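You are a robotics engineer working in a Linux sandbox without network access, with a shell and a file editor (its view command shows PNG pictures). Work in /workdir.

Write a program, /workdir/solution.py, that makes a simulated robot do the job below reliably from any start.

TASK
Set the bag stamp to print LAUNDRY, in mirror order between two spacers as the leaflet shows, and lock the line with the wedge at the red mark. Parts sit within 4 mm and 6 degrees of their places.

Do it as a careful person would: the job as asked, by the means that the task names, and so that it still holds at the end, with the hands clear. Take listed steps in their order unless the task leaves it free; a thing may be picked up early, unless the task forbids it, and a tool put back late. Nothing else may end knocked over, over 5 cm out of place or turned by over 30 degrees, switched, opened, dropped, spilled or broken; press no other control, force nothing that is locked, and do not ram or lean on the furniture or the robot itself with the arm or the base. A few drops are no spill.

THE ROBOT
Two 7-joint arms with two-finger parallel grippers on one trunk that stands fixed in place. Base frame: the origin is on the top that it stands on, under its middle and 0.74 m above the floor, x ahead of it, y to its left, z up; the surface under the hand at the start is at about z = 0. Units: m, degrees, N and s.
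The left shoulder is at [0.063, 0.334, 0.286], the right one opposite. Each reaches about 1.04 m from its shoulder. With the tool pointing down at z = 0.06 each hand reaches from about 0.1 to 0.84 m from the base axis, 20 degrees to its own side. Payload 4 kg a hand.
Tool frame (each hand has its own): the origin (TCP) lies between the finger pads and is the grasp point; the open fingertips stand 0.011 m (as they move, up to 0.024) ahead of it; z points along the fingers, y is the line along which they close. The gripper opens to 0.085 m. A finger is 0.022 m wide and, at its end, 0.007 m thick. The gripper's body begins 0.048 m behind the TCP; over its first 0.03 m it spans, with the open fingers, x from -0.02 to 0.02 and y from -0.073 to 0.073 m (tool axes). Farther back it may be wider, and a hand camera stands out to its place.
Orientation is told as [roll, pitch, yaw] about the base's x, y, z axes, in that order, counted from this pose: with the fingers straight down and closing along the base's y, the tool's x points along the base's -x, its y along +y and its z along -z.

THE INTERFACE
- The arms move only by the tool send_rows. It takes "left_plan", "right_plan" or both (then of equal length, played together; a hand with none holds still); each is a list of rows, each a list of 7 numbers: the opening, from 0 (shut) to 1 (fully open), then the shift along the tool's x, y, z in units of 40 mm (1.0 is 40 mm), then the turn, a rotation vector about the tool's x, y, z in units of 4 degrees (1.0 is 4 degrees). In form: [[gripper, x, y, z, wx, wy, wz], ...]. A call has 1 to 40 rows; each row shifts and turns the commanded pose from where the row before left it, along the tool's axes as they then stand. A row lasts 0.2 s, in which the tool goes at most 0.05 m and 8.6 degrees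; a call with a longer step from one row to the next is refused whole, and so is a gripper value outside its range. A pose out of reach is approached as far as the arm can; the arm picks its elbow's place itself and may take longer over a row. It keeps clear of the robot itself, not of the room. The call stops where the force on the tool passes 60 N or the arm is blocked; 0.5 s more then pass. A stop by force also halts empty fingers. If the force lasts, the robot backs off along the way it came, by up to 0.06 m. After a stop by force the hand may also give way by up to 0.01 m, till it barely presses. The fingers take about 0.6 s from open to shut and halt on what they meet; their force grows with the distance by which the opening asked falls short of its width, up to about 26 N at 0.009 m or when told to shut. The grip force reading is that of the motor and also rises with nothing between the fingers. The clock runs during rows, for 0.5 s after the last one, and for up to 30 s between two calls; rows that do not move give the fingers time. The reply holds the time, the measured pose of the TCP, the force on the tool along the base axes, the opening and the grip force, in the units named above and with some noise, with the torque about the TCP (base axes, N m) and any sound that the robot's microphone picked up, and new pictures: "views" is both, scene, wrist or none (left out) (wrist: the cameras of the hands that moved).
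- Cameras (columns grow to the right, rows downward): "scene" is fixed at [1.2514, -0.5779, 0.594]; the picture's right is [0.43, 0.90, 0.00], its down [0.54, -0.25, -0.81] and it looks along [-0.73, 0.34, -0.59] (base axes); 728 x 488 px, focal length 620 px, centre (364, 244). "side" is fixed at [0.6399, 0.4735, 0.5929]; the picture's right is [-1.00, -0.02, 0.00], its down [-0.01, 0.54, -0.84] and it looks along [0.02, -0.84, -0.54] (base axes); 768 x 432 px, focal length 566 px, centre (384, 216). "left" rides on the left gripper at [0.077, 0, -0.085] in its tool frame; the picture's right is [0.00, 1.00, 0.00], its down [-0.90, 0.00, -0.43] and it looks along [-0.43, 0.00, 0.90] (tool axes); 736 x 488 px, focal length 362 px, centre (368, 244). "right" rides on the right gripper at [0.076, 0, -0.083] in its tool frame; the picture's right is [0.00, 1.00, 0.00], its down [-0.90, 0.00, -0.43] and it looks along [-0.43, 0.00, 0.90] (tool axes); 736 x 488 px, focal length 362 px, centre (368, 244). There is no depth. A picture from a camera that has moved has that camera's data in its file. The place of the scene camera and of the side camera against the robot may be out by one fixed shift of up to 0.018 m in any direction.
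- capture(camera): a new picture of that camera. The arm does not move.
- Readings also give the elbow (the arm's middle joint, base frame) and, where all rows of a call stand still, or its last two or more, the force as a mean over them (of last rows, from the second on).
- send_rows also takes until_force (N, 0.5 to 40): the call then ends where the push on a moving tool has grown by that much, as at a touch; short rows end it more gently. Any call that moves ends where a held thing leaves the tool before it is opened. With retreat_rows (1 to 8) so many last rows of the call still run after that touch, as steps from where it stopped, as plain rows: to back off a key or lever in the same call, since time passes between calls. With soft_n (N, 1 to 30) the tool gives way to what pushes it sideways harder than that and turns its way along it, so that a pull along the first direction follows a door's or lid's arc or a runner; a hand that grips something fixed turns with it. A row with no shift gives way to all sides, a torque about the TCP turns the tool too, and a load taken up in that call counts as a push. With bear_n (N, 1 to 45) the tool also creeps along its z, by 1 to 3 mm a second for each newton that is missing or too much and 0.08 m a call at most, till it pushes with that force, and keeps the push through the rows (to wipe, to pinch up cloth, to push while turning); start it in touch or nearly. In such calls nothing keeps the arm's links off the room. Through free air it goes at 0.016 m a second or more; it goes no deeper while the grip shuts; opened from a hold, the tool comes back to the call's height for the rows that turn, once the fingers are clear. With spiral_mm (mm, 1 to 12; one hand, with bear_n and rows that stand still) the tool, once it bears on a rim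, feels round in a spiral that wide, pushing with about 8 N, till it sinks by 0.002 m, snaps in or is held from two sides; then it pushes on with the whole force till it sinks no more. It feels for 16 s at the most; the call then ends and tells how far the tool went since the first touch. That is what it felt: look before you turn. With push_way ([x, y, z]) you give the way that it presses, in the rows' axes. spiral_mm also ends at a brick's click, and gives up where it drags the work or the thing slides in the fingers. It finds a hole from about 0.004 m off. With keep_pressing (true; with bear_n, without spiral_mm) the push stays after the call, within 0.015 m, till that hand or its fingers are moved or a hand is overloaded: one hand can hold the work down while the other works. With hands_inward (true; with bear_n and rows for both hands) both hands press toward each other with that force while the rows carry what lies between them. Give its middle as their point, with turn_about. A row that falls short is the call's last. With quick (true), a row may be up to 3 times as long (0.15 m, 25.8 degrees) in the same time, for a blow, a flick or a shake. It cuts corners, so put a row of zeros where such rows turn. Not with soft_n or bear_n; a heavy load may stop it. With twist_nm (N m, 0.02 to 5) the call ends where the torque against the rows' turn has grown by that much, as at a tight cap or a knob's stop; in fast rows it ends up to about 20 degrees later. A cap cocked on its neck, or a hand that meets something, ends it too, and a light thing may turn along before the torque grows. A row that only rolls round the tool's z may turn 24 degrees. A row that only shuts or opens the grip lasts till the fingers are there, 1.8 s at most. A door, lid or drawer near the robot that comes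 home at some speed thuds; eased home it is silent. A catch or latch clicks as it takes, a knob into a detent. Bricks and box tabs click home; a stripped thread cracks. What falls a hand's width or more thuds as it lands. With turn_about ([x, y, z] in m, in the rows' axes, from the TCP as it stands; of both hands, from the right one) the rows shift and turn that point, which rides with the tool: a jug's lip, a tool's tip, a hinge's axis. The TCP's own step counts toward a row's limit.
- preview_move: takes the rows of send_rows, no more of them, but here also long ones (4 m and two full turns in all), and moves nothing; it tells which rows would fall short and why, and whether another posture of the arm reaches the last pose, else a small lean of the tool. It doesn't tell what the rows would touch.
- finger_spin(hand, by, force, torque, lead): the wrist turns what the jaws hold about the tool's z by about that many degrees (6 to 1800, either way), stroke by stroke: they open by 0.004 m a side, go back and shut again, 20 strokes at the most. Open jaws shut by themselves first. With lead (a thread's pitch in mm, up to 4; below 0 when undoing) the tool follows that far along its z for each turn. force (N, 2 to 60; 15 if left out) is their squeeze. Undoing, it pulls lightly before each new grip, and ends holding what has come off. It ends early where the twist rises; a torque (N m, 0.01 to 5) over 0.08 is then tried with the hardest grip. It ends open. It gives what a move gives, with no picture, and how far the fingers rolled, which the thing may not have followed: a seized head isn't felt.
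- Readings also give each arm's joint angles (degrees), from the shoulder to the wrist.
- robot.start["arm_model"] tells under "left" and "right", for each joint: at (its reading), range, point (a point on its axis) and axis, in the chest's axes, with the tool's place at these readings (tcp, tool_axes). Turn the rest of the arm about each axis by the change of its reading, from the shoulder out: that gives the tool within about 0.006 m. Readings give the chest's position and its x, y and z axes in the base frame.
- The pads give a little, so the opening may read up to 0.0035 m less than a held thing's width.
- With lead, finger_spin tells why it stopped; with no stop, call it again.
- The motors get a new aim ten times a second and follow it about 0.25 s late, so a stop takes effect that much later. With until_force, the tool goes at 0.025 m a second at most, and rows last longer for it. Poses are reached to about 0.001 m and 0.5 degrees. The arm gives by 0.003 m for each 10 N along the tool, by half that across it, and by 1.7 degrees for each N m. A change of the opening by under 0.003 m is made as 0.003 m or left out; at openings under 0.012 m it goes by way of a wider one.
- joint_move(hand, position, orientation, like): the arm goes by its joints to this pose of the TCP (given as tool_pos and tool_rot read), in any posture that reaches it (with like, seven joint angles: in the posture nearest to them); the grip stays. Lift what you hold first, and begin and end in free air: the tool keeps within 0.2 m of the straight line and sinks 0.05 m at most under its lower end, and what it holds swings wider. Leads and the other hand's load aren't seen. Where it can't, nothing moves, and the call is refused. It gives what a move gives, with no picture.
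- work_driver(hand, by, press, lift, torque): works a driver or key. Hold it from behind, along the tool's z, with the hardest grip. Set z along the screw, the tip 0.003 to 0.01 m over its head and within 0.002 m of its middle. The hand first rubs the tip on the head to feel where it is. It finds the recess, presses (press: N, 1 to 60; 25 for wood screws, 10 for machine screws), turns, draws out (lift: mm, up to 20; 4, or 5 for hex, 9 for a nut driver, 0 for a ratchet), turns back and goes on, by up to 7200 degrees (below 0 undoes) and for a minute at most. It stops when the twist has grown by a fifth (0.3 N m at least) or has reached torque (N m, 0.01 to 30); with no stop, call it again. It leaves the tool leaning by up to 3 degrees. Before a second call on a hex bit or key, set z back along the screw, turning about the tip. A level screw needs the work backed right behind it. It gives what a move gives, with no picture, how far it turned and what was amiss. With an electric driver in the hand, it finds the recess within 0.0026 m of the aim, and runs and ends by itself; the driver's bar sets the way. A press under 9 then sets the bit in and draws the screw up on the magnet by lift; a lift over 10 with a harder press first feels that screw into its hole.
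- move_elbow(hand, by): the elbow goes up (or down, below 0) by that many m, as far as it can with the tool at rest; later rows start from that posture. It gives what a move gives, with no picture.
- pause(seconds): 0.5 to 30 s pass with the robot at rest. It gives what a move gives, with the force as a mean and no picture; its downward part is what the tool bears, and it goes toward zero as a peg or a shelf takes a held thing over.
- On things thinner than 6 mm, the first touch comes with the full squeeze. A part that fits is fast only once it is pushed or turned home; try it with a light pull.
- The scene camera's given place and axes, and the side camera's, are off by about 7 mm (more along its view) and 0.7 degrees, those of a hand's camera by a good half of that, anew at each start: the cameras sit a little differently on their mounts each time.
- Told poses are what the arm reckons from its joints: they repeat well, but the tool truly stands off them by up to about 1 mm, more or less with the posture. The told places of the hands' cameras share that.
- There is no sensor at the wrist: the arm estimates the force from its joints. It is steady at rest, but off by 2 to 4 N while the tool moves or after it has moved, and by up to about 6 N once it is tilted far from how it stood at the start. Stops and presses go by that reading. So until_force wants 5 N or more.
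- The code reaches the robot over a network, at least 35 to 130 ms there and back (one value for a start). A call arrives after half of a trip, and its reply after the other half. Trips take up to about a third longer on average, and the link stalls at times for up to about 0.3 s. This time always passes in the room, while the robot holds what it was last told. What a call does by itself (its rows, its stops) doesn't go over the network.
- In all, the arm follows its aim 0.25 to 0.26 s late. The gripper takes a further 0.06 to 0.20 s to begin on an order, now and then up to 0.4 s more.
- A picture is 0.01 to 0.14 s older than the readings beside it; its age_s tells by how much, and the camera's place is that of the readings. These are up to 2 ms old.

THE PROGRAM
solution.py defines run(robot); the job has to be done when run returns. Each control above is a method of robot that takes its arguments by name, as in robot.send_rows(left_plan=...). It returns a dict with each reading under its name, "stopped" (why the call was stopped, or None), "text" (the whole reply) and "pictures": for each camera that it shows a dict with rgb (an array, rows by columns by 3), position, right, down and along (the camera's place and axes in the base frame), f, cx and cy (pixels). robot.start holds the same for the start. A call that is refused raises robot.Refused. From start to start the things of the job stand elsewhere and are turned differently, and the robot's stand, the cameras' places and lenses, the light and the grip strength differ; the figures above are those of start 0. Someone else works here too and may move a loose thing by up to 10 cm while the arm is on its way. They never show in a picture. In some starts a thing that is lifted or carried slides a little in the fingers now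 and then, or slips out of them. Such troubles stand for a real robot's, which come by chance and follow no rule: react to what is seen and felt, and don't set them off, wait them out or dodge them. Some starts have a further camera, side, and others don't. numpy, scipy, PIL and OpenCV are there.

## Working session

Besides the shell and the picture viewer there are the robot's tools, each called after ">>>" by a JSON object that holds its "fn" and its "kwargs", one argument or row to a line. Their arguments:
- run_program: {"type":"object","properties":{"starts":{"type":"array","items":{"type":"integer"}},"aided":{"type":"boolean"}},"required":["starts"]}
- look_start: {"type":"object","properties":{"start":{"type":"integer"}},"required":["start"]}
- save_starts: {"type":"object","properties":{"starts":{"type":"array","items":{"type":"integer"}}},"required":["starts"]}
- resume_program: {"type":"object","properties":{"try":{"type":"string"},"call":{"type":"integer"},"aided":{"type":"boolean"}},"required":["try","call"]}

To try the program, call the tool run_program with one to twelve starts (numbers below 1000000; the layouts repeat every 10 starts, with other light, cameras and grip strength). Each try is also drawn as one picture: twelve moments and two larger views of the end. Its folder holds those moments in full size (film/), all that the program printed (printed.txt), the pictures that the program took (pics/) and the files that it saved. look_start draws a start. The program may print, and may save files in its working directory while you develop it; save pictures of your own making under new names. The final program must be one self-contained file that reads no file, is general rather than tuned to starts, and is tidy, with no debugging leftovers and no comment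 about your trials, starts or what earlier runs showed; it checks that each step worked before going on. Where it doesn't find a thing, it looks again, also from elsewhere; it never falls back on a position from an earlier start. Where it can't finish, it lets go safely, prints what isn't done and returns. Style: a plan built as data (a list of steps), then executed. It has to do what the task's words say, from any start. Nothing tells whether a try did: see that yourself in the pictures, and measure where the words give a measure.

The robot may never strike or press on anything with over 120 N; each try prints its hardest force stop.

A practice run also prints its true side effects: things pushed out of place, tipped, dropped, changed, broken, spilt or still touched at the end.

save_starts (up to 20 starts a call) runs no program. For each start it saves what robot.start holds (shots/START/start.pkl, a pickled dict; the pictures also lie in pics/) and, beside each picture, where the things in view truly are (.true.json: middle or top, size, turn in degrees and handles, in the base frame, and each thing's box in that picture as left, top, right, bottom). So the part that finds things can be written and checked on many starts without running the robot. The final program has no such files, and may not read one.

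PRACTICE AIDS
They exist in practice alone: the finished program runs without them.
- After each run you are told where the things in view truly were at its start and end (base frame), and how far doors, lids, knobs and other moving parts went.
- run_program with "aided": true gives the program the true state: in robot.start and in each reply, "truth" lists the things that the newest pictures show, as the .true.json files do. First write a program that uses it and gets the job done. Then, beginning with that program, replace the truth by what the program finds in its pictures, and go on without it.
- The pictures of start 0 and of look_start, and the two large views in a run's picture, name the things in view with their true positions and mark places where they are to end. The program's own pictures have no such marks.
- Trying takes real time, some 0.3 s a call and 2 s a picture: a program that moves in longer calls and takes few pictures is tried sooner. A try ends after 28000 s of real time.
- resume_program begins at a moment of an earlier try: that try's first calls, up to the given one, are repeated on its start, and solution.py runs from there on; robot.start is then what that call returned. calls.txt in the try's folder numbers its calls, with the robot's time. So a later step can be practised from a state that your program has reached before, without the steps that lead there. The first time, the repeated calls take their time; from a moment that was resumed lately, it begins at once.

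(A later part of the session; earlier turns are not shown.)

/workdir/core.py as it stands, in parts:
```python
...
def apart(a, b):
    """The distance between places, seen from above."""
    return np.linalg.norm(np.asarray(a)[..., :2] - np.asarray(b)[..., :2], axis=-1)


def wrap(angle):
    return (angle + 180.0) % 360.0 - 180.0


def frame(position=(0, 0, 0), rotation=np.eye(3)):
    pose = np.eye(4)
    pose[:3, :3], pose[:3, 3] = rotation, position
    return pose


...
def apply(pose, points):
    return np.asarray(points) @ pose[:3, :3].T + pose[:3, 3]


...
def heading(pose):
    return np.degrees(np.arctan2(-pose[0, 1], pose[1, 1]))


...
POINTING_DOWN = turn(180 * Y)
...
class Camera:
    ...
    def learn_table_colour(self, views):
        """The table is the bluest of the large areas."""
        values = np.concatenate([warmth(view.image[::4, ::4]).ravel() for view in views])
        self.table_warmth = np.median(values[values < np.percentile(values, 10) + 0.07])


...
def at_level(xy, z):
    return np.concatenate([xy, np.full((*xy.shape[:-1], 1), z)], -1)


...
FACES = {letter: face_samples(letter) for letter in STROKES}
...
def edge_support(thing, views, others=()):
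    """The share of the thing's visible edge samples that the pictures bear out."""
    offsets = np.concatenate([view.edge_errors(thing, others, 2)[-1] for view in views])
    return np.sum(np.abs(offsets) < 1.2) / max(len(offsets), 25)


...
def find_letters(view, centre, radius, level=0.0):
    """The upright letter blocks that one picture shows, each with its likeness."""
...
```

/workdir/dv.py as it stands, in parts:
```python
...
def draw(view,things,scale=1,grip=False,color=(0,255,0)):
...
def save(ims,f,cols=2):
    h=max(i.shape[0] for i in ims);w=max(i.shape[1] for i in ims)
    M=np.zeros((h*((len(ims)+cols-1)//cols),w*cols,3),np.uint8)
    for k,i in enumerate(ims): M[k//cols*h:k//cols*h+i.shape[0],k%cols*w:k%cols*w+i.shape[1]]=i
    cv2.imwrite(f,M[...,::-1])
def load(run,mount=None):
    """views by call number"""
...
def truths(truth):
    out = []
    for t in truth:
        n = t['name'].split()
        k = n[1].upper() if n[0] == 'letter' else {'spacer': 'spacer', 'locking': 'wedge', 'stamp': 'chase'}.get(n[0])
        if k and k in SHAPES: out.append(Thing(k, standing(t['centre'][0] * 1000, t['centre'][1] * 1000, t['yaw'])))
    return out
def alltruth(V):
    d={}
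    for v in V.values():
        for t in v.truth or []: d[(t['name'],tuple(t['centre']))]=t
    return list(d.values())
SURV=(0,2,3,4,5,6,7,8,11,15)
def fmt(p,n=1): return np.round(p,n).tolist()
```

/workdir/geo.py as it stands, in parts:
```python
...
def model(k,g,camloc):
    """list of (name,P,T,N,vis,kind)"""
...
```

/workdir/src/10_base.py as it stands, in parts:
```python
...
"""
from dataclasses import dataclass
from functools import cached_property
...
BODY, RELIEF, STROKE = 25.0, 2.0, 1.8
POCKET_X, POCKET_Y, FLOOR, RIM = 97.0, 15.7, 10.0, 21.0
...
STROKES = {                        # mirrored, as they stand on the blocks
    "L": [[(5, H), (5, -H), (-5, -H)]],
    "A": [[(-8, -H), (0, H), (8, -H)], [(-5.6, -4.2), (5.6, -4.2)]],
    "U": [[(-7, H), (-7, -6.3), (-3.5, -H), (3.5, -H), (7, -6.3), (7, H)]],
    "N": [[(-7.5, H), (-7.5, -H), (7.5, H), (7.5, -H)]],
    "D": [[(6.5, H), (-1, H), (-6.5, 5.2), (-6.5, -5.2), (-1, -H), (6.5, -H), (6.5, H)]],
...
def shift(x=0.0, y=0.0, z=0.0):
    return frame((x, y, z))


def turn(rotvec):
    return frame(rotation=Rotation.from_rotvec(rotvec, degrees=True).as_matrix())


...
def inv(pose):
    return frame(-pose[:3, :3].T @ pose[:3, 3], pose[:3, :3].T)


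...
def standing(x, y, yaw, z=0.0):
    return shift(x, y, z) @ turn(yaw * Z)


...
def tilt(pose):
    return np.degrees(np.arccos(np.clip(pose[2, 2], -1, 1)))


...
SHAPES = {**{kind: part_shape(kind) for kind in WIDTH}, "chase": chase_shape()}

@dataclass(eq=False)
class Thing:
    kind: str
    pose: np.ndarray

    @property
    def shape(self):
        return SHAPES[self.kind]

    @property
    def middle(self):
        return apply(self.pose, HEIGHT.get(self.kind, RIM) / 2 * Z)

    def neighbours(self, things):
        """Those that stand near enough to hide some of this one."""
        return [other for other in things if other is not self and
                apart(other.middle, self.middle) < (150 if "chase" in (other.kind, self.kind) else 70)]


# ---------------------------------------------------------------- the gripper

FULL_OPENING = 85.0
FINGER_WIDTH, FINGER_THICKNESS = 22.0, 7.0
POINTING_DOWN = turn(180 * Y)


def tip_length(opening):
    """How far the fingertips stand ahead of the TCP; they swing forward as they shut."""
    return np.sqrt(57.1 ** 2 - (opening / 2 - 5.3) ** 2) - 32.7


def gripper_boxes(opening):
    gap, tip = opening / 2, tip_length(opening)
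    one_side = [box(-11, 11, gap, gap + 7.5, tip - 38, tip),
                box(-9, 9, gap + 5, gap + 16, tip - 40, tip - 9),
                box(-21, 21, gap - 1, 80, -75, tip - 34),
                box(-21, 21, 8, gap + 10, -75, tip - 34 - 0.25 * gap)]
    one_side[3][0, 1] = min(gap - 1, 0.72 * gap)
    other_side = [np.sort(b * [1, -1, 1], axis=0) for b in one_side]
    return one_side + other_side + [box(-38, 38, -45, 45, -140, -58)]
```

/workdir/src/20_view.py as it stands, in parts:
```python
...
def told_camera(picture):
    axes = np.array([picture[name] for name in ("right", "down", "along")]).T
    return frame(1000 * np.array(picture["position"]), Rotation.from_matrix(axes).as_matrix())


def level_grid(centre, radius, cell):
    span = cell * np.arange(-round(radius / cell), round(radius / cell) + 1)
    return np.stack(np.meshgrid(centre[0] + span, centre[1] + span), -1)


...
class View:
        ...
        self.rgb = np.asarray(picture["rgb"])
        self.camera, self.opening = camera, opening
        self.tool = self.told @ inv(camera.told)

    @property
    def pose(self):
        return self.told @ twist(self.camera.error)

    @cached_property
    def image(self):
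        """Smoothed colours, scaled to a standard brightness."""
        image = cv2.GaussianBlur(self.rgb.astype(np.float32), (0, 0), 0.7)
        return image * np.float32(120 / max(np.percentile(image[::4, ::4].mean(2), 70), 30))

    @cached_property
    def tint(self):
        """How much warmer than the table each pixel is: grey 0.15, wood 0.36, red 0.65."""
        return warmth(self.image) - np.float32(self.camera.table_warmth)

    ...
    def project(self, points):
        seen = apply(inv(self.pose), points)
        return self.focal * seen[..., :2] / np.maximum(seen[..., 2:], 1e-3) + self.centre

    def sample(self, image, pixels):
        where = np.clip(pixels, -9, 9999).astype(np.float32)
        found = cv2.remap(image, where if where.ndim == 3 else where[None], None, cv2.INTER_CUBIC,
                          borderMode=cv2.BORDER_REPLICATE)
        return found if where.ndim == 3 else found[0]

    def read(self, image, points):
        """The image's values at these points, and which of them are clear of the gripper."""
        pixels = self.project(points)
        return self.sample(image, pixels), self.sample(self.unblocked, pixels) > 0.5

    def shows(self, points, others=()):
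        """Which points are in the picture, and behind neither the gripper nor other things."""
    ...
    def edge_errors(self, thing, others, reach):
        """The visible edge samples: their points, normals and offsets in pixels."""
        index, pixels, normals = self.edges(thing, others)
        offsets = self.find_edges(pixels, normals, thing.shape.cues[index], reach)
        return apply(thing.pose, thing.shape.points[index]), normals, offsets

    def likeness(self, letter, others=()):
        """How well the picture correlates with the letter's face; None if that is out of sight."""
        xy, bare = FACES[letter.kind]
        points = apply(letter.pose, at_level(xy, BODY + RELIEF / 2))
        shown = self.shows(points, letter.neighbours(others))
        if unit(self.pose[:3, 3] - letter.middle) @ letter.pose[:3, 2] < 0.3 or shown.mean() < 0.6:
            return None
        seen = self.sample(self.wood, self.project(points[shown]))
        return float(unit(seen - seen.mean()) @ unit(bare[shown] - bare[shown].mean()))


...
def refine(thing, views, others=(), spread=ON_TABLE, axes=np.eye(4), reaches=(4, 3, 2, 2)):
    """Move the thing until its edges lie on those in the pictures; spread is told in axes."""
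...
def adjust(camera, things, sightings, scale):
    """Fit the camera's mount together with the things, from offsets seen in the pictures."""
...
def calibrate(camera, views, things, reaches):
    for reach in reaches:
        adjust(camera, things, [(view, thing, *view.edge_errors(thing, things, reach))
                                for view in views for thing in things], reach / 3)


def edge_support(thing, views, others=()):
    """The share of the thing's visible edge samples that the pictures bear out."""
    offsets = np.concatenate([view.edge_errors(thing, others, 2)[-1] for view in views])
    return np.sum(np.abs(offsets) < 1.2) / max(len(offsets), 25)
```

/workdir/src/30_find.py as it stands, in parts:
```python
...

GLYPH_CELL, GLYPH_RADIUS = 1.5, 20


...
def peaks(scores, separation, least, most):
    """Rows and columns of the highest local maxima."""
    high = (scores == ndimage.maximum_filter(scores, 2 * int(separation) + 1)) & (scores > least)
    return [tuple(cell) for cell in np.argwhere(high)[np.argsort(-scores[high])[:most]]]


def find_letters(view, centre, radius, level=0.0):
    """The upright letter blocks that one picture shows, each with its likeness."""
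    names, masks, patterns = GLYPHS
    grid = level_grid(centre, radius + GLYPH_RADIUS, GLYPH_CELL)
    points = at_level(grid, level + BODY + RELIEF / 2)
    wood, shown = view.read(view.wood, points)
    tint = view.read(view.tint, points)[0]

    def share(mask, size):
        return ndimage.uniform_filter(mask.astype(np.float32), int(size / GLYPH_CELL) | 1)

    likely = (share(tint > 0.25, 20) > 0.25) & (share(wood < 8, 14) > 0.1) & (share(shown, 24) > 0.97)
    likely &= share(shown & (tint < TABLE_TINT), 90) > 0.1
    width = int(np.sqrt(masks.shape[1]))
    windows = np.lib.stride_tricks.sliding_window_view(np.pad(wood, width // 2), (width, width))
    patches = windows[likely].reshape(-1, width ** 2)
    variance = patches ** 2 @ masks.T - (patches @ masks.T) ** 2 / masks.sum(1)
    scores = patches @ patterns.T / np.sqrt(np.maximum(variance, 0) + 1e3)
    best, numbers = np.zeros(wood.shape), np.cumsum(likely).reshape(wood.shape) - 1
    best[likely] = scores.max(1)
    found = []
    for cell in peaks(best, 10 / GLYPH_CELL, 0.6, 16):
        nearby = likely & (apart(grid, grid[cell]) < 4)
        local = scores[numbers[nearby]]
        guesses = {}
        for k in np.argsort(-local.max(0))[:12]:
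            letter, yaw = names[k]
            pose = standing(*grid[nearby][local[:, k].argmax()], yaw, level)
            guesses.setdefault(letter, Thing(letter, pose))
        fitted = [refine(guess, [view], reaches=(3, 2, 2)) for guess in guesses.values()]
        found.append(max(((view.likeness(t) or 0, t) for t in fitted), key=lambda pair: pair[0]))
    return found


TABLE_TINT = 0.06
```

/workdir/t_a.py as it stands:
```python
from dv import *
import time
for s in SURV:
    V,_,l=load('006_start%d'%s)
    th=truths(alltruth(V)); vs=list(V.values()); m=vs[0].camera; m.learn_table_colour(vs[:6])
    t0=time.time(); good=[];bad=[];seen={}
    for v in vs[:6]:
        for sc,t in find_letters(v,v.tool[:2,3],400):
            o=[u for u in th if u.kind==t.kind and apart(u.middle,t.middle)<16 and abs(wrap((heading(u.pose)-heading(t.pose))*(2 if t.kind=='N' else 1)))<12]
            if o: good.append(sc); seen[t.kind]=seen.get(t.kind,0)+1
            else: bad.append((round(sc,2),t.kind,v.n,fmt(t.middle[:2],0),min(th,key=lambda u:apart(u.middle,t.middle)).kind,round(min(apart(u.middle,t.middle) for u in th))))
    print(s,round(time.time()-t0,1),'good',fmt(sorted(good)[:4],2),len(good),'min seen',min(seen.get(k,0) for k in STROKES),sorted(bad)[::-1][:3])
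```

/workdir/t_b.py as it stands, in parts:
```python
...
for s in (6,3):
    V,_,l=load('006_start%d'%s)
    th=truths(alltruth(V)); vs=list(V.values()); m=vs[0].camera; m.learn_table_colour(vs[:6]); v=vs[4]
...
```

View /workdir/v/a.png

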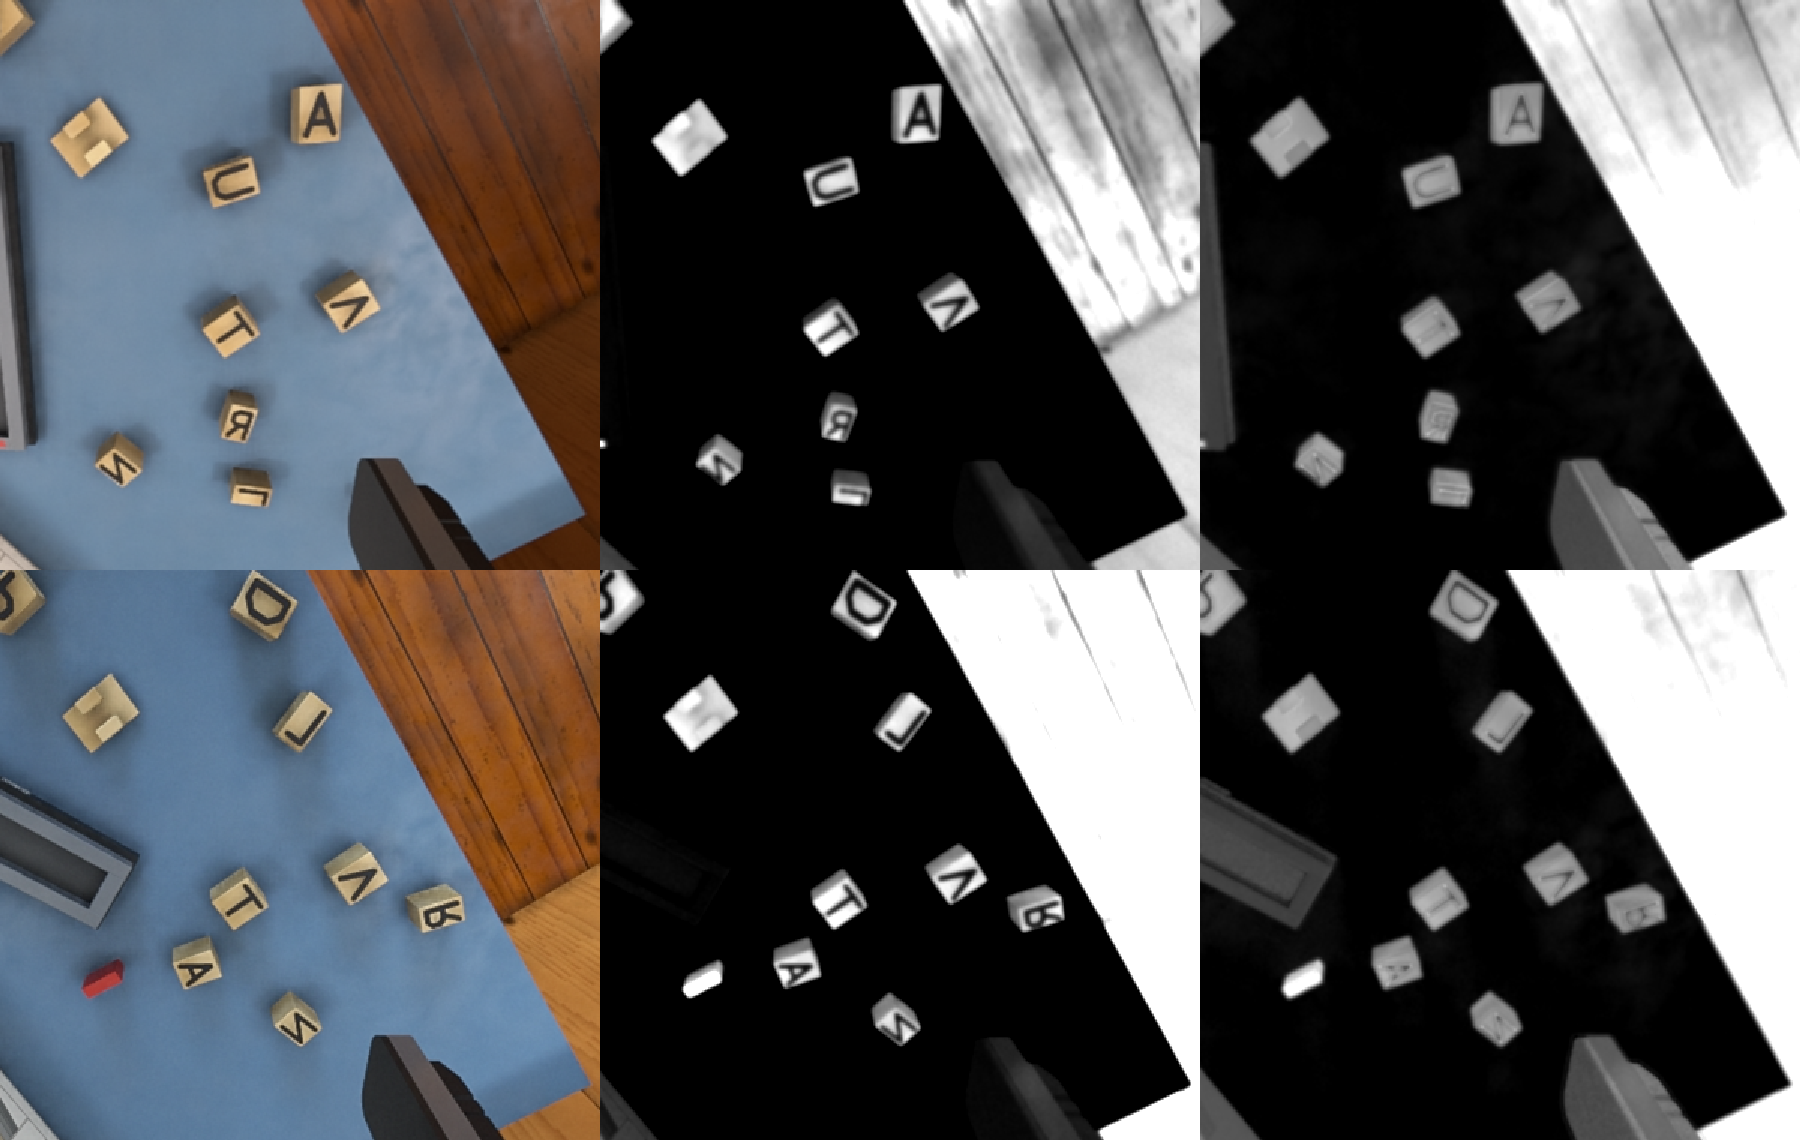

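```bash
cd /workdir; python - <<'E'
p='/workdir/src/20_view.py'; s=open(p).read()
a=s.index('    @cached_property\n    def wood'); b=s.index('    @cached_property\n    def unblocked')
s=s[:a]+s[b:]
s=s.replace("seen = self.sample(self.wood, self.project(points[shown]))","seen = self.read(self.image, points[shown])[0][:, 0]")
open(p,'w').write(s)
p='/workdir/src/30_find.py'; s=open(p).read()
s=s.replace('''    wood, shown = view.read(view.wood, points)
    tint = view.read(view.tint, points)[0]
''','''    tint, shown = view.read(view.tint, points)
    wood = view.read(view.image, points)[0][..., 0]
''')
s=s.replace('''    likely = (share(tint > 0.25, 20) > 0.25) & (share(wood < 8, 14) > 0.1) & (share(shown, 24) > 0.97)
    likely &= share(shown & (tint < TABLE_TINT), 90) > 0.1
''','''    likely = (share(tint > 0.2, 20) > 0.5) & (share(tint > TABLE_TINT, 18) > 0.95)
    likely &= (share(tint < 0.55, 20) > 0.9) & (share(shown, 24) > 0.97)
    likely &= share(shown & (tint < TABLE_TINT), 90) > 0.15
''')
s=s.replace("+ 1e3)","+ 1e4)")
open(p,'w').write(s)
E
python t_a.py
```

```text
0 2.9 good [0.79, 0.8, 0.83, 0.85] 39 min seen 2 [(0.73, 'L', 21, [455.0, -495.0], 'chase', 140), (0.7, 'A', 6, [291.0, -351.0], 'A', 143), (0.67, 'V', 6, [356.0, -409.0], 'A', 131)]
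2 2.4 good [0.83, 0.85, 0.86, 0.87] 34 min seen 2 [(0.77, 'L', 15, [347.0, -390.0], 'chase', 142), (0.76, 'T', 21, [405.0, -470.0], 'chase', 193), (0.73, 'L', 18, [347.0, -393.0], 'chase', 145)]
3 2.3 good [0.82, 0.85, 0.86, 0.87] 35 min seen 2 [(0.77, 'L', 18, [394.0, -380.0], 'chase', 127), (0.75, 'T', 21, [448.0, -459.0], 'wedge', 138), (0.73, 'A', 6, [306.0, -303.0], 'chase', 165)]
4 2.7 good [0.79, 0.84, 0.85, 0.86] 36 min seen 2 [(0.76, 'L', 15, [365.0, -366.0], 'chase', 144), (0.75, 'T', 18, [361.0, -365.0], 'chase', 147), (0.75, 'L', 18, [357.0, -354.0], 'chase', 145)]
5 3.4 good [0.8, 0.81, 0.82, 0.84] 36 min seen 2 [(0.77, 'L', 15, [354.0, -416.0], 'chase', 151), (0.74, 'L', 21, [428.0, -486.0], 'chase', 174), (0.74, 'L', 21, [420.0, -472.0], 'chase', 163)]
6 2.2 good [0.76, 0.84, 0.85, 0.86] 35 min seen 2 [(0.79, 'L', 15, [356.0, -404.0], 'chase', 148), (0.78, 'L', 18, [356.0, -404.0], 'chase', 148), (0.76, 'L', 21, [424.0, -477.0], 'chase', 162)]
7 2.6 good [0.77, 0.82, 0.85, 0.88] 39 min seen 3 [(0.77, 'L', 18, [385.0, -422.0], 'chase', 151), (0.76, 'T', 21, [455.0, -485.0], 'chase', 162), (0.73, 'V', 6, [359.0, -409.0], 'chase', 165)]
8 2.7 good [0.78, 0.8, 0.84, 0.84] 35 min seen 2 [(0.77, 'L', 15, [366.0, -396.0], 'chase', 161), (0.76, 'L', 18, [365.0, -402.0], 'chase', 165), (0.75, 'T', 21, [440.0, -458.0], 'chase', 153)]
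11 2.7 good [0.8, 0.84, 0.85, 0.86] 37 min seen 2 [(0.75, 'T', 21, [421.0, -500.0], 'spacer', 184), (0.75, 'T', 18, [352.0, -425.0], 'chase', 192), (0.73, 'T', 15, [353.0, -420.0], 'chase', 188)]
15 2.4 good [0.8, 0.8, 0.83, 0.87] 34 min seen 2 [(0.69, 'L', 21, [539.0, -672.0], 'L', 277), (0.59, 'L', 15, [268.0, -353.0], 'wedge', 123)]
```

```bash
cd /workdir; cat > t_a.py <<'E'
from dv import *
import time
for s in SURV:
    V,_,l=load('006_start%d'%s)
    th=truths(alltruth(V)); vs=list(V.values()); m=vs[0].camera; m.learn_table_colour(vs[:6])
    t0=time.time(); good=[];bad=[];seen={}
    for v in vs[:6]:
        for sc,t in find_letters(v,v.tool[:2,3],400):
            o=[u for u in th if u.kind==t.kind and apart(u.middle,t.middle)<16 and abs(wrap((heading(u.pose)-heading(t.pose))*(2 if t.kind=='N' else 1)))<12]
            e=edge_support(t,[v]); xy,bare=FACES[t.kind]; ti=np.median(v.read(v.tint,apply(t.pose,at_level(xy,25)))[0])
            r=(round(float(sc*e),2),round(sc,2),round(float(e),2),round(float(ti),2),t.kind)
            if o: good.append(r)
            else: bad.append(r+(round(min(apart(u.middle,t.middle) for u in th)),))
    print(s,sorted(good)[:3],'\n    ',sorted(bad)[::-1][:3])
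E
python t_a.py
```

```text
0 [(0.78, 0.79, 0.99, 0.35, 'Y'), (0.78, 0.8, 0.98, 0.4, 'T'), (0.8, 0.85, 0.94, 0.4, 'U')] 
     [(0.33, 0.7, 0.47, 0.26, 'A', 143), (0.32, 0.73, 0.43, 0.21, 'L', 140), (0.31, 0.67, 0.46, 0.22, 'L', 314)]
2 [(0.8, 0.87, 0.92, 0.37, 'D'), (0.83, 0.83, 1.0, 0.35, 'R'), (0.85, 0.85, 1.0, 0.39, 'L')] 
     [(0.35, 0.71, 0.5, 0.29, 'L', 19), (0.33, 0.77, 0.43, 0.23, 'L', 142), (0.32, 0.73, 0.44, 0.23, 'L', 145)]
3 [(0.79, 0.85, 0.94, 0.28, 'U'), (0.81, 0.86, 0.93, 0.35, 'D'), (0.82, 0.82, 0.99, 0.36, 'N')] 
     [(0.37, 0.71, 0.51, 0.23, 'V', 138), (0.34, 0.77, 0.44, 0.22, 'L', 127), (0.3, 0.75, 0.4, 0.22, 'T', 138)]
4 [(0.76, 0.79, 0.96, 0.32, 'D'), (0.83, 0.84, 0.99, 0.34, 'Y'), (0.83, 0.85, 0.98, 0.34, 'N')] 
     [(0.34, 0.74, 0.46, 0.2, 'A', 181), (0.33, 0.76, 0.43, 0.2, 'L', 144), (0.31, 0.75, 0.41, 0.2, 'T', 147)]
5 [(0.76, 0.8, 0.95, 0.36, 'N'), (0.76, 0.81, 0.95, 0.39, 'U'), (0.78, 0.82, 0.96, 0.38, 'L')] 
     [(0.33, 0.77, 0.43, 0.23, 'L', 151), (0.32, 0.72, 0.45, 0.23, 'A', 168), (0.32, 0.69, 0.46, 0.23, 'L', 279)]
6 [(0.7, 0.76, 0.93, 0.36, 'N'), (0.77, 0.91, 0.85, 0.4, 'A'), (0.83, 0.84, 0.99, 0.35, 'R')] 
     [(0.36, 0.79, 0.46, 0.23, 'L', 148), (0.34, 0.78, 0.43, 0.23, 'L', 148), (0.34, 0.76, 0.44, 0.23, 'L', 162)]
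7 [(0.75, 0.77, 0.98, 0.35, 'N'), (0.82, 0.82, 1.0, 0.38, 'L'), (0.84, 0.85, 0.99, 0.35, 'N')] 
     [(0.37, 0.73, 0.5, 0.22, 'V', 165), (0.33, 0.77, 0.43, 0.21, 'L', 151), (0.3, 0.76, 0.4, 0.21, 'T', 162)]
8 [(0.76, 0.78, 0.98, 0.35, 'N'), (0.79, 0.8, 0.99, 0.35, 'R'), (0.83, 0.84, 0.99, 0.35, 'N')] 
     [(0.33, 0.77, 0.43, 0.22, 'L', 161), (0.33, 0.76, 0.43, 0.22, 'L', 165), (0.32, 0.72, 0.45, 0.22, 'A', 193)]
11 [(0.78, 0.8, 0.98, 0.32, 'N'), (0.83, 0.85, 0.98, 0.34, 'D'), (0.84, 0.84, 1.0, 0.36, 'L')] 
     [(0.3, 0.75, 0.4, 0.21, 'T', 184), (0.3, 0.73, 0.41, 0.21, 'T', 188), (0.3, 0.63, 0.47, 0.21, 'L', 285)]
15 [(0.77, 0.8, 0.96, 0.35, 'N'), (0.79, 0.8, 0.99, 0.38, 'L'), (0.79, 0.83, 0.95, 0.3, 'U')] 
     [(0.31, 0.69, 0.46, 0.21, 'L', 277), (0.25, 0.59, 0.42, 0.2, 'L', 123)]
```

```bash
cd /workdir; cat > t_b.py <<'E'
import pickle,numpy as np
s=pickle.load(open('shots/0/start.pkl','rb'))
m=s['arm_model']['right']
for k,v in m.items(): print(k,np.round(v,3).tolist())
print([k for k in s])
E
python t_b.py; grep -n -i -A6 preview runs/002_start1/printed.txt runs/003_start1/printed.txt | head -30
```

```text
at [-19.61, 25.02, 23.1, 81.42, -9.86, 75.54, -136.83]
range [[-175.0, 175.0], [-126.0, 126.0], [-175.0, 175.0], [2.0, 145.0], [-175.0, 175.0], [-117.0, 117.0], [-175.0, 175.0]]
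point [[0.06, -0.33, -0.128], [0.058, -0.335, 0.0], [0.14, -0.371, 0.191], [0.228, -0.396, 0.38], [0.379, -0.53, 0.327], [0.454, -0.6, 0.301], [0.454, -0.6, 0.133]]
axis [[0.0, 0.0, 1.0], [0.336, 0.942, 0.0], [-0.398, 0.142, -0.906], [0.644, 0.747, -0.166], [-0.706, 0.663, 0.25], [0.685, 0.729, -0.0], [-0.0, 0.0, 1.0]]Traceback (most recent call last):
  File "/workdir/t_b.py", line 4, in <module>
    for k,v in m.items(): print(k,np.round(v,3).tolist())
                                  ~~~~~~~~^^^^^
    return _wrapfunc(a, 'round', decimals=decimals, out=out)
    return _wrapit(obj, method, *args, **kwds)
    result = getattr(arr, method)(*args, **kwds)
numpy._core._exceptions._UFuncOutputCastingError: Cannot cast ufunc 'multiply' output from dtype('float64') to dtype('bool') with casting rule 'same_kind'
```

```bash
cd /workdir; python - <<'E'
p='/workdir/src/10_base.py'; s=open(p).read()
a=s.index('@dataclass(eq=False)\nclass Thing'); b=s.index('# ---------------------------------------------------------------- the gripper')
s=s[:a]+'''@dataclass(eq=False)
class Thing:
    kind: str
    pose: np.ndarray

    @property
    def shape(self):
        return SHAPES[self.kind]

    @property
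    def size(self):
        return np.ptp(self.shape.boxes[0], axis=0)

    @property
    def middle(self):
        return apply(self.pose, self.size[2] / 2 * Z)

    @property
    def corners(self):
        return apply(self.pose, list(itertools.product(*self.shape.boxes[0].T)))

    @property
    def coloured_spots(self):
        """Points on the face that is uppermost, or on the chase's red mark."""
        if self.kind == "chase":
            return apply(self.pose, [(103, y, RIM) for y in (-6, 0, 6)])
        up = np.abs(self.pose[2, :3]).argmax()
        spots = np.array(list(itertools.product((-0.2, 0, 0.2), repeat=2)))
        spots = np.insert(spots, up, 0.5 * np.sign(self.pose[2, up]), axis=1)
        return apply(self.pose, (spots + Z / 2) * self.size)

    def distance(self, points):
        """From the thing's surface; below zero inside it."""
        local = apply(inv(self.pose), points)
        gaps = np.array([np.maximum(low - local, local - high) for low, high in self.shape.boxes])
        return (np.linalg.norm(np.maximum(gaps, 0), axis=-1) + np.minimum(gaps.max(-1), 0)).min(0)

    def neighbours(self, things):
        """Those that stand near enough to hide some of this one."""
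        return [other for other in things if other is not self and
                apart(other.middle, self.middle) < 45 + max(*self.size, *other.size) * 0.7]


def laid_down(kind, attitude, xy=(0, 0), level=0.0):
    """The part, turned so, resting on that level with its middle over xy."""
    part = Thing(kind, attitude)
    bottom = part.corners[:, 2].min() - (RELIEF if kind in STROKES and tilt(attitude) > 135 else 0)
    return Thing(kind, shift(*(np.asarray(xy)[:2] - part.middle[:2]), level - bottom) @ attitude)


UPRIGHT = np.eye(4)
ON_A_SIDE = [turn(90 * axis) for axis in (X, -X, Y, -Y)]
UPSIDE_DOWN = turn(180 * Y)


'''+s[b:]
s=s.replace('from dataclasses import','import itertools\nfrom dataclasses import')
open(p,'w').write(s)

p='/workdir/src/20_view.py'; s=open(p).read()
a=s.index('def edge_support')
s=s[:a].rstrip()+'\n'
s=s.replace('''        """How much warmer than the table each pixel is: grey 0.15, wood 0.36, red 0.65."""''','''        """How much warmer than the table each pixel is."""''')
open(p,'w').write(s)

p='/workdir/src/30_find.py'; s=open(p).read()
s=s.replace('''GLYPH_CELL, GLYPH_RADIUS = 1.5, 20
''','''TABLE_TINT = 0.06
TINTS = {**dict.fromkeys(STROKES, (0.15, 0.55)),
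         "spacer": (0.04, 0.3), "wedge": (0.42, 2.0), "chase": (0.3, 2.0)}
CONVINCING = 0.55
GLYPH_CELL, GLYPH_RADIUS = 1.5, 20


def evidence(thing, views, others=()):
    """How well the pictures bear out the thing's edges, colour and letter, from 0 to 1."""
    offsets = np.concatenate([view.edge_errors(thing, others, 2)[-1] for view in views])
    score = np.sum(np.abs(offsets) < 1.2) / max(len(offsets), 25)
    spots, (low, high) = thing.coloured_spots, TINTS[thing.kind]
    tints = np.concatenate([view.read(view.tint, spots)[0][view.shows(spots, thing.neighbours(others))]
                            for view in views])
    if len(tints):
        score *= np.mean((tints > low) & (tints < high))
    if thing.kind in STROKES:
        likeness = [view.likeness(thing, others) for view in views]
        score *= np.mean([value for value in likeness if value is not None] or [0.75])
    return float(score)
''')
s=s.replace('''        found.append(max(((view.likeness(t) or 0, t) for t in fitted), key=lambda pair: pair[0]))
    return found


TABLE_TINT = 0.06
''','''        found.append(max(fitted, key=lambda letter: evidence(letter, [view])))
    return [letter for letter in found if evidence(letter, [view]) > CONVINCING]


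def edge_directions(views, grid, level):
    """Edge directions (as doubled angles) on a level; only what lies there agrees between views."""
    total, count = 0.0, 0.0
    for view in views:
        colours, shown = view.read(view.image, at_level(grid, level))
        colours = cv2.GaussianBlur(colours, (0, 0), 0.7)
        slope = cv2.Sobel(colours, -1, 1, 0) + 1j * cv2.Sobel(colours, -1, 0, 1)
        total += shown * (slope ** 2).sum(-1) / ((np.abs(slope) ** 2).sum(-1) + 1500)
        count += shown
    mean = total / np.maximum(count, min(len(views), 2))
    return np.dstack([mean.real, mean.imag]).astype(np.float32)


def outline_guesses(model, views, centre, radius, most):
    """Places and headings at which the outline of the model's top fits the pictures."""
    points = apply(model.pose, model.shape.points) - model.middle * [1, 1, 0]
    tangents = model.shape.tangents @ model.pose[:3, :3].T
    top = (points[:, 2] > points[:, 2].max() - 1) & (np.abs(tangents[:, 2]) < 0.1)
    spots, along = points[top, :2] @ [1, 1j], tangents[top, :2] @ [1, 1j]
    extent = np.abs(spots).max()
    cell = max(1.0, extent / 55)
    grid = level_grid(centre, radius, cell)
    half = int(extent / cell) + 2
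    field = edge_directions(views, grid, points[top, 2].mean())
    field = np.pad(field, ((half, half), (half, half), (0, 0)))
    best, best_yaw = np.zeros((2, *grid.shape[:2]), np.float32)
    for yaw in np.arange(0, 180, np.degrees(2 * cell / extent)):
        rotation = np.exp(1j * np.radians(yaw))
        where, across = np.round(spots * rotation / cell) + half * (1 + 1j), -(along * rotation) ** 2
        template = np.zeros((2 * half + 1, 2 * half + 1, 2), np.float32)
        np.add.at(template, (where.imag.astype(int), where.real.astype(int)),
                  np.c_[across.real, across.imag] / len(spots))
        scores = cv2.matchTemplate(field, template, cv2.TM_CCORR)
        best_yaw[scores > best] = yaw
        best = np.maximum(best, scores)
    centred = shift(*-model.middle[:2]) @ model.pose
    return [Thing(model.kind, standing(*grid[cell], best_yaw[cell] + half_turn) @ centred)
            for cell in peaks(best, 4, 0.15, most) for half_turn in (0, 180)]


def best_fits(guesses, views, others, **fit):
    """The guesses refined, each with its evidence, the best first."""
    scored = [(evidence(refine(guess, views, others, **fit), views, others), guess) for guess in guesses]
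    return sorted(scored, key=lambda pair: -pair[0])


def merge_letters(camera, views):
    """Find the letters in every view and set the camera's mount so that the views agree."""
    seen = [(view, letter) for view in views for letter in find_letters(view, view.tool[:2, 3], 400)]
    letters, marks = [], []
    for kind in STROKES:
        group = [(view, letter) for view, letter in seen if letter.kind == kind]
        if group:
            surest = max(group, key=lambda pair: evidence(pair[1], [pair[0]]))[1]
            letters.append(Thing(kind, surest.pose))
            marks += [(view, letters[-1], view.project(apply(letter.pose, BODY * Z)))
                      for view, letter in group if apart(letter.middle, surest.middle) < 40]
    for scale in (20, 5, 2, 1) if marks else ():
        sightings = []
        for view, letter, pixel in marks:
            top = apply(letter.pose, BODY * Z)
            sightings.append((view, letter, np.array([top, top]), np.eye(2), pixel - view.project(top)))
        adjust(camera, letters, sightings, scale)
    return letters
''')
s=s.replace('"""The upright letter blocks that one picture shows, each with its likeness."""','"""The upright letter blocks that one picture shows."""')
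open(p,'w').write(s)
E
cat > t_a.py <<'E'
from dv import *
import time
M=pickle.load(open('cal.pkl','rb'))
for s in SURV:
    V,_,l=load('006_start%d'%s)
    th=[Thing(*k) for k in M[s][1]]; vs=list(V.values())[:6]; m=vs[0].camera; m.learn_table_colour(vs[:6])
    t0=time.time()
    L=merge_letters(m,vs); e1=m.error.copy(); calibrate(m,vs,L,(3,2,2))
    print(s,len(L),fmt(e1-M[s][0]),fmt(m.error-M[s][0]),round(time.time()-t0,1))
    for kind in ('chase','wedge','spacer'):
        t0=time.time()
        g=outline_guesses(Thing(kind,UPRIGHT),vs,(600,-250),420,4 if kind=='chase' else 30)
        rank=[i//2 for i in range(0,len(g),2) if any(u.kind==kind and apart(u.middle,g[i].middle)<3 for u in th)]
        t1=time.time()
        if kind!='chase': g=g[::2]
        f=best_fits(g,vs,L)
        d=lambda t:min(apart(u.middle,t.middle) for u in th if u.kind==kind)
        print('   ',kind,rank,[(round(e,2),round(float(d(t)),1)) for e,t in f[:4]],round(t1-t0,1),round(time.time()-t1,1))
E
python t_a.py
```

```text
0 10 [0.2, -0.7, 0.8, -0.1, -0.0, 0.0] [0.5, -0.0, 0.5, 0.0, -0.1, 0.0] 4.5
    chase [0] [(0.98, 0.3), (0.0, 0.2), (0.0, 179.8), (0.0, 179.9)] 1.8 0.7
    wedge [0] [(0.96, 0.2), (0.56, 78.2), (0.32, 55.6), (0.31, 92.8)] 2.0 0.9
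    spacer [0, 1] [(0.9, 0.1), (0.89, 0.2), (0.48, 255.6), (0.48, 368.4)] 2.3 1.0
2 10 [-0.6, -0.3, -0.0, -0.0, 0.1, 0.0] [-0.2, 0.1, -0.1, 0.0, 0.0, -0.0] 2.9
    chase [0] [(0.89, 0.0), (0.06, 499.5), (0.0, 0.1), (0.0, 154.5)] 1.8 0.5
    wedge [0] [(1.0, 0.1), (0.84, 284.3), (0.32, 299.2), (0.14, 257.4)] 1.9 0.9
    spacer [0, 1] [(0.86, 0.2), (0.85, 0.1), (0.48, 178.8), (0.41, 282.2)] 1.9 1.0
3 10 [0.2, 0.0, 0.3, 0.0, -0.0, -0.0] [0.4, 0.1, 0.1, 0.0, -0.0, -0.0] 3.1
    chase [0] [(0.9, 0.1), (0.35, 488.9), (0.34, 489.0), (0.0, 0.2)] 2.1 0.9
    wedge [0] [(0.99, 0.2), (0.32, 226.8), (0.3, 242.0), (0.24, 157.0)] 2.7 1.6
    spacer [0, 1] [(0.91, 0.1), (0.88, 0.1), (0.61, 491.1), (0.57, 246.4)] 2.5 0.9
4 10 [-0.7, 0.8, -0.0, 0.1, 0.1, 0.0] [-0.4, 0.6, 0.2, 0.1, 0.1, 0.0] 3.2
    chase [0] [(0.94, 0.0), (0.0, 0.2), (0.0, 154.9), (0.0, 155.0)] 2.1 0.9
    wedge [0] [(0.98, 0.3), (0.24, 204.5), (0.24, 99.9), (0.2, 131.8)] 2.2 0.9
    spacer [0, 1] [(0.87, 0.2), (0.82, 0.1), (0.64, 182.2), (0.5, 268.1)] 1.8 1.0
5 10 [-0.4, 0.2, -0.0, 0.0, 0.1, -0.0] [-0.2, 0.7, -0.3, 0.1, 0.0, -0.0] 3.1
    chase [0] [(0.94, 0.3), (0.13, 182.3), (0.0, 0.4), (0.0, 166.2)] 1.3 0.5
    wedge [0] [(0.84, 331.1), (0.78, 0.4), (0.56, 190.8), (0.53, 308.4)] 1.8 0.9
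    spacer [0, 1] [(0.9, 0.3), (0.85, 0.3), (0.59, 229.1), (0.56, 234.4)] 1.8 1.0
6 10 [-0.8, -0.4, 1.1, -0.1, 0.1, 0.0] [-0.1, 0.7, 0.7, 0.1, 0.0, -0.0] 4.2
    chase [0] [(0.89, 0.2), (0.04, 435.9), (0.0, 0.4), (0.0, 151.6)] 2.0 0.8
    wedge [0] [(0.96, 0.3), (0.44, 259.9), (0.14, 343.9), (0.08, 243.8)] 2.2 0.9
    spacer [1] [(0.86, 0.2), (0.82, 4.5), (0.56, 313.5), (0.53, 104.9)] 2.1 1.4
7 10 [-1.2, 1.3, -0.4, 0.2, 0.2, 0.1] [-0.5, 0.7, -0.0, 0.1, 0.1, 0.0] 3.1
    chase [0] [(0.96, 0.1), (0.02, 170.6), (0.0, 0.4), (0.0, 151.2)] 1.3 0.5
    wedge [0] [(1.0, 0.3), (0.4, 293.3), (0.36, 297.5), (0.19, 222.9)] 1.8 1.0
    spacer [0, 1] [(0.88, 0.2), (0.86, 0.1), (0.48, 158.0), (0.47, 313.5)] 1.8 1.0
8 10 [0.8, -6.0, -4.1, 0.0, 0.5, -0.6] [1.2, -6.3, -4.1, 0.0, 0.4, -0.6] 2.7
    chase [] [(0.93, 6.6), (0.06, 157.7), (0.0, 6.6), (0.0, 169.6)] 1.8 0.7
    wedge [] [(0.94, 7.5), (0.73, 265.5), (0.48, 163.7), (0.4, 153.9)] 1.9 0.9
    spacer [] [(0.86, 9.2), (0.85, 7.1), (0.64, 59.7), (0.56, 108.5)] 1.8 1.0
11 10 [-0.1, 0.1, -0.4, 0.0, 0.0, -0.0] [0.0, 0.0, -0.4, 0.0, 0.0, -0.0] 2.9
    chase [0] [(0.95, 0.1), (0.08, 204.8), (0.0, 0.2), (0.0, 206.2)] 1.5 0.5
    wedge [0] [(0.99, 0.3), (0.21, 98.0), (0.0, 96.5), (0.0, 308.5)] 2.0 0.9
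    spacer [0, 1] [(0.89, 0.2), (0.86, 0.1), (0.56, 84.7), (0.53, 173.4)] 2.4 1.6
15 10 [0.2, -0.4, 0.5, -0.0, -0.0, 0.0] [0.1, 0.2, 0.3, 0.0, -0.0, 0.0] 3.4
    chase [0] [(0.94, 0.1), (0.35, 524.7), (0.34, 524.6), (0.0, 0.3)] 1.7 0.5
    wedge [0] [(0.89, 0.3), (0.84, 308.7), (0.46, 184.7), (0.28, 403.0)] 1.9 1.0
    spacer [0, 1] [(0.89, 0.2), (0.85, 0.2), (0.58, 368.5), (0.54, 229.2)] 2.5 1.6
```

```bash
cd /workdir; ls src; cat > t_b.py <<'E'
from dv import *
ims=[]
for s,kind,idx in ((6,'spacer',1),(5,'wedge',0),(8,'spacer',0)):
    V,_,l=load('006_start%d'%s)
    th=truths(alltruth(V)); vs=list(V.values())[:6]; m=vs[0].camera; m.learn_table_colour(vs[:6])
    L=merge_letters(m,vs); calibrate(m,vs,L,(3,2,2))
    print(s,'letters vs truth',fmt([apart(t.middle,[u for u in th if u.kind==t.kind][0].middle) for t in L]))
    f=best_fits(outline_guesses(Thing(kind,UPRIGHT),vs,(600,-250),420,30)[::2],vs,L)
    t=f[idx][1]; print(fmt(t.middle),heading(t.pose),[(fmt(u.middle),heading(u.pose)) for u in th if u.kind==kind])
    for v in vs:
        c=v.project(t.middle)*4; im=draw(v,[t],4)
        ims.append(cv2.getRectSubPix(im,(240,240),(float(np.clip(c[0],0,2900)),float(np.clip(c[1],0,1900)))))
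save(ims,'v/a.png',6)
E
python t_b.py
```

```text
10_base.py
20_view.py
30_find.py
40_arm.py
6 letters vs truth [1.8, 2.4, 2.1, 1.8, 0.7, 1.7, 2.5, 1.5, 2.1, 2.4]
[348.5, -254.0, 11.0] 152.95316777564074 [([349.0, -254.0, 11.0], np.float64(154.0)), ([453.0, -57.0, 11.0], np.float64(23.000000000000004))]
5 letters vs truth [1.4, 1.8, 2.0, 1.5, 1.9, 2.1, 1.2, 1.8, 1.3, 1.3]
[650.0, -305.0, 12.0] 133.29896545410156 [([326.0, -245.0, 12.0], np.float64(55.0))]
8 letters vs truth [0.5, 0.8, 0.5, 0.8, 1.2, 0.9, 0.2, 0.7, 0.6, 0.7]
[701.5, -337.3, 10.9] 96.81609810278677 [([546.0, -160.0, 11.0], np.float64(-82.0)), ([701.0, -338.0, 11.0], np.float64(97.0))]
```

View /workdir/v/a.png

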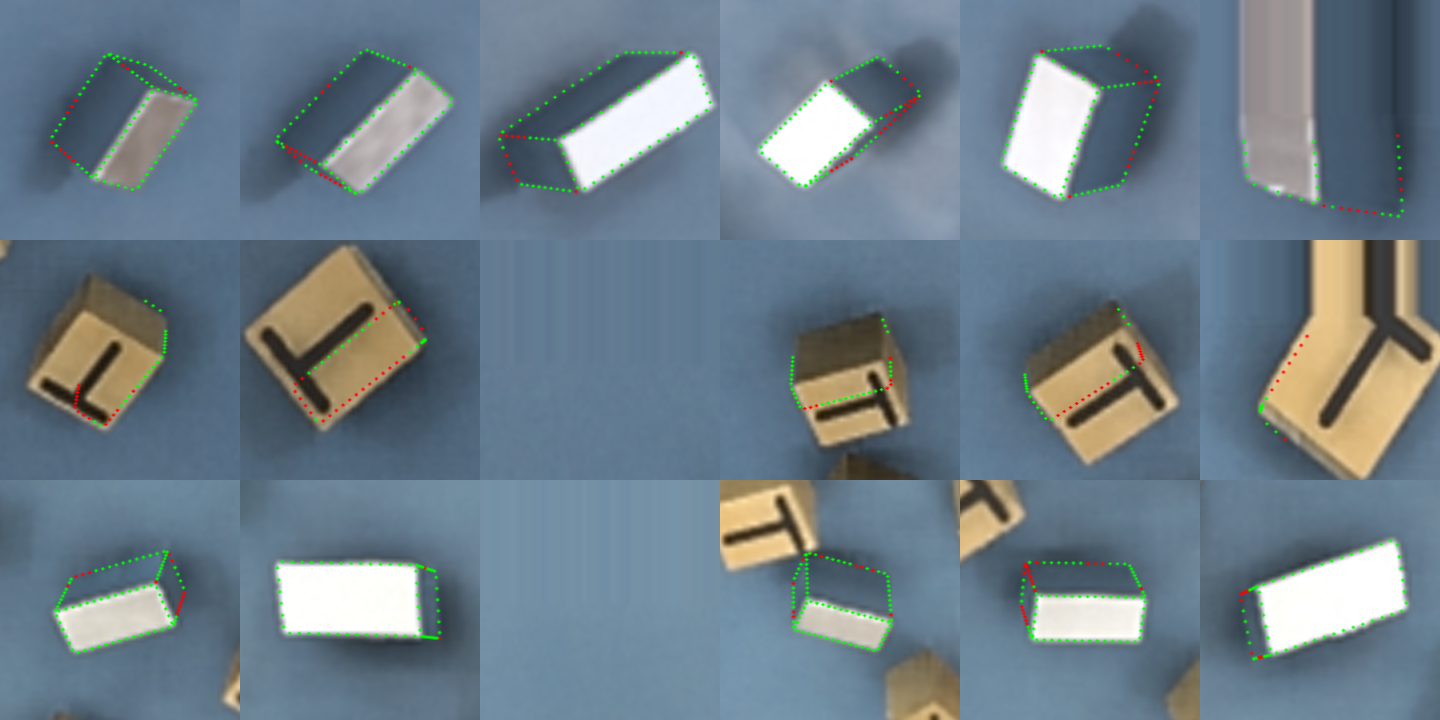

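```bash
cd /workdir
cat > t_b.py <<'E'
from dv import *
ims=[]
for s in range(20):
    st=pickle.load(open(f'shots/{s}/start.pkl','rb'))
    if 'side' not in st['pictures'] or len(ims)>=4: continue
    for cam,side in (('side','left'),('side','right')):
        p=st['pictures'][cam]; C=told_camera(p)
        T=frame(1000*np.array(st[side+'_tool_pos']),Rotation.from_euler('xyz',st[side+'_tool_rot'],degrees=True).as_matrix())@POINTING_DOWN
        pr=lambda P:(lambda q:p['f']*q[...,:2]/q[...,2:]+[p['cx'],p['cy']])(apply(inv(C)@T,P))
        k=3 if side=='left' else 5
        im=cv2.resize(np.asarray(p['rgb']),None,fx=k,fy=k,interpolation=cv2.INTER_CUBIC)
        for x in range(-60,121,20):
            for z in range(-200,21,20):
                cv2.circle(im,tuple(np.round(pr(np.array([x,0,z]))*k).astype(int)),2,(255,0,0) if x==0 or z==0 else (0,255,0),-1)
        c=pr(np.array([20,0,-70]))*k
        ims.append(cv2.getRectSubPix(im,(700,700),(float(c[0]),float(c[1]))))
save(ims,'v/a.png',2)
import json,glob
print({tuple(t['foot_top_z']) for f in glob.glob('shots/*/pics/*scene*.true.json') for t in (lambda j:j if isinstance(j,list) else j.get('things',[]))(json.load(open(f))) if t['name']=='stamp chase'})
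E
python t_b.py
```

```text
{(0.0, 0.021)}
```

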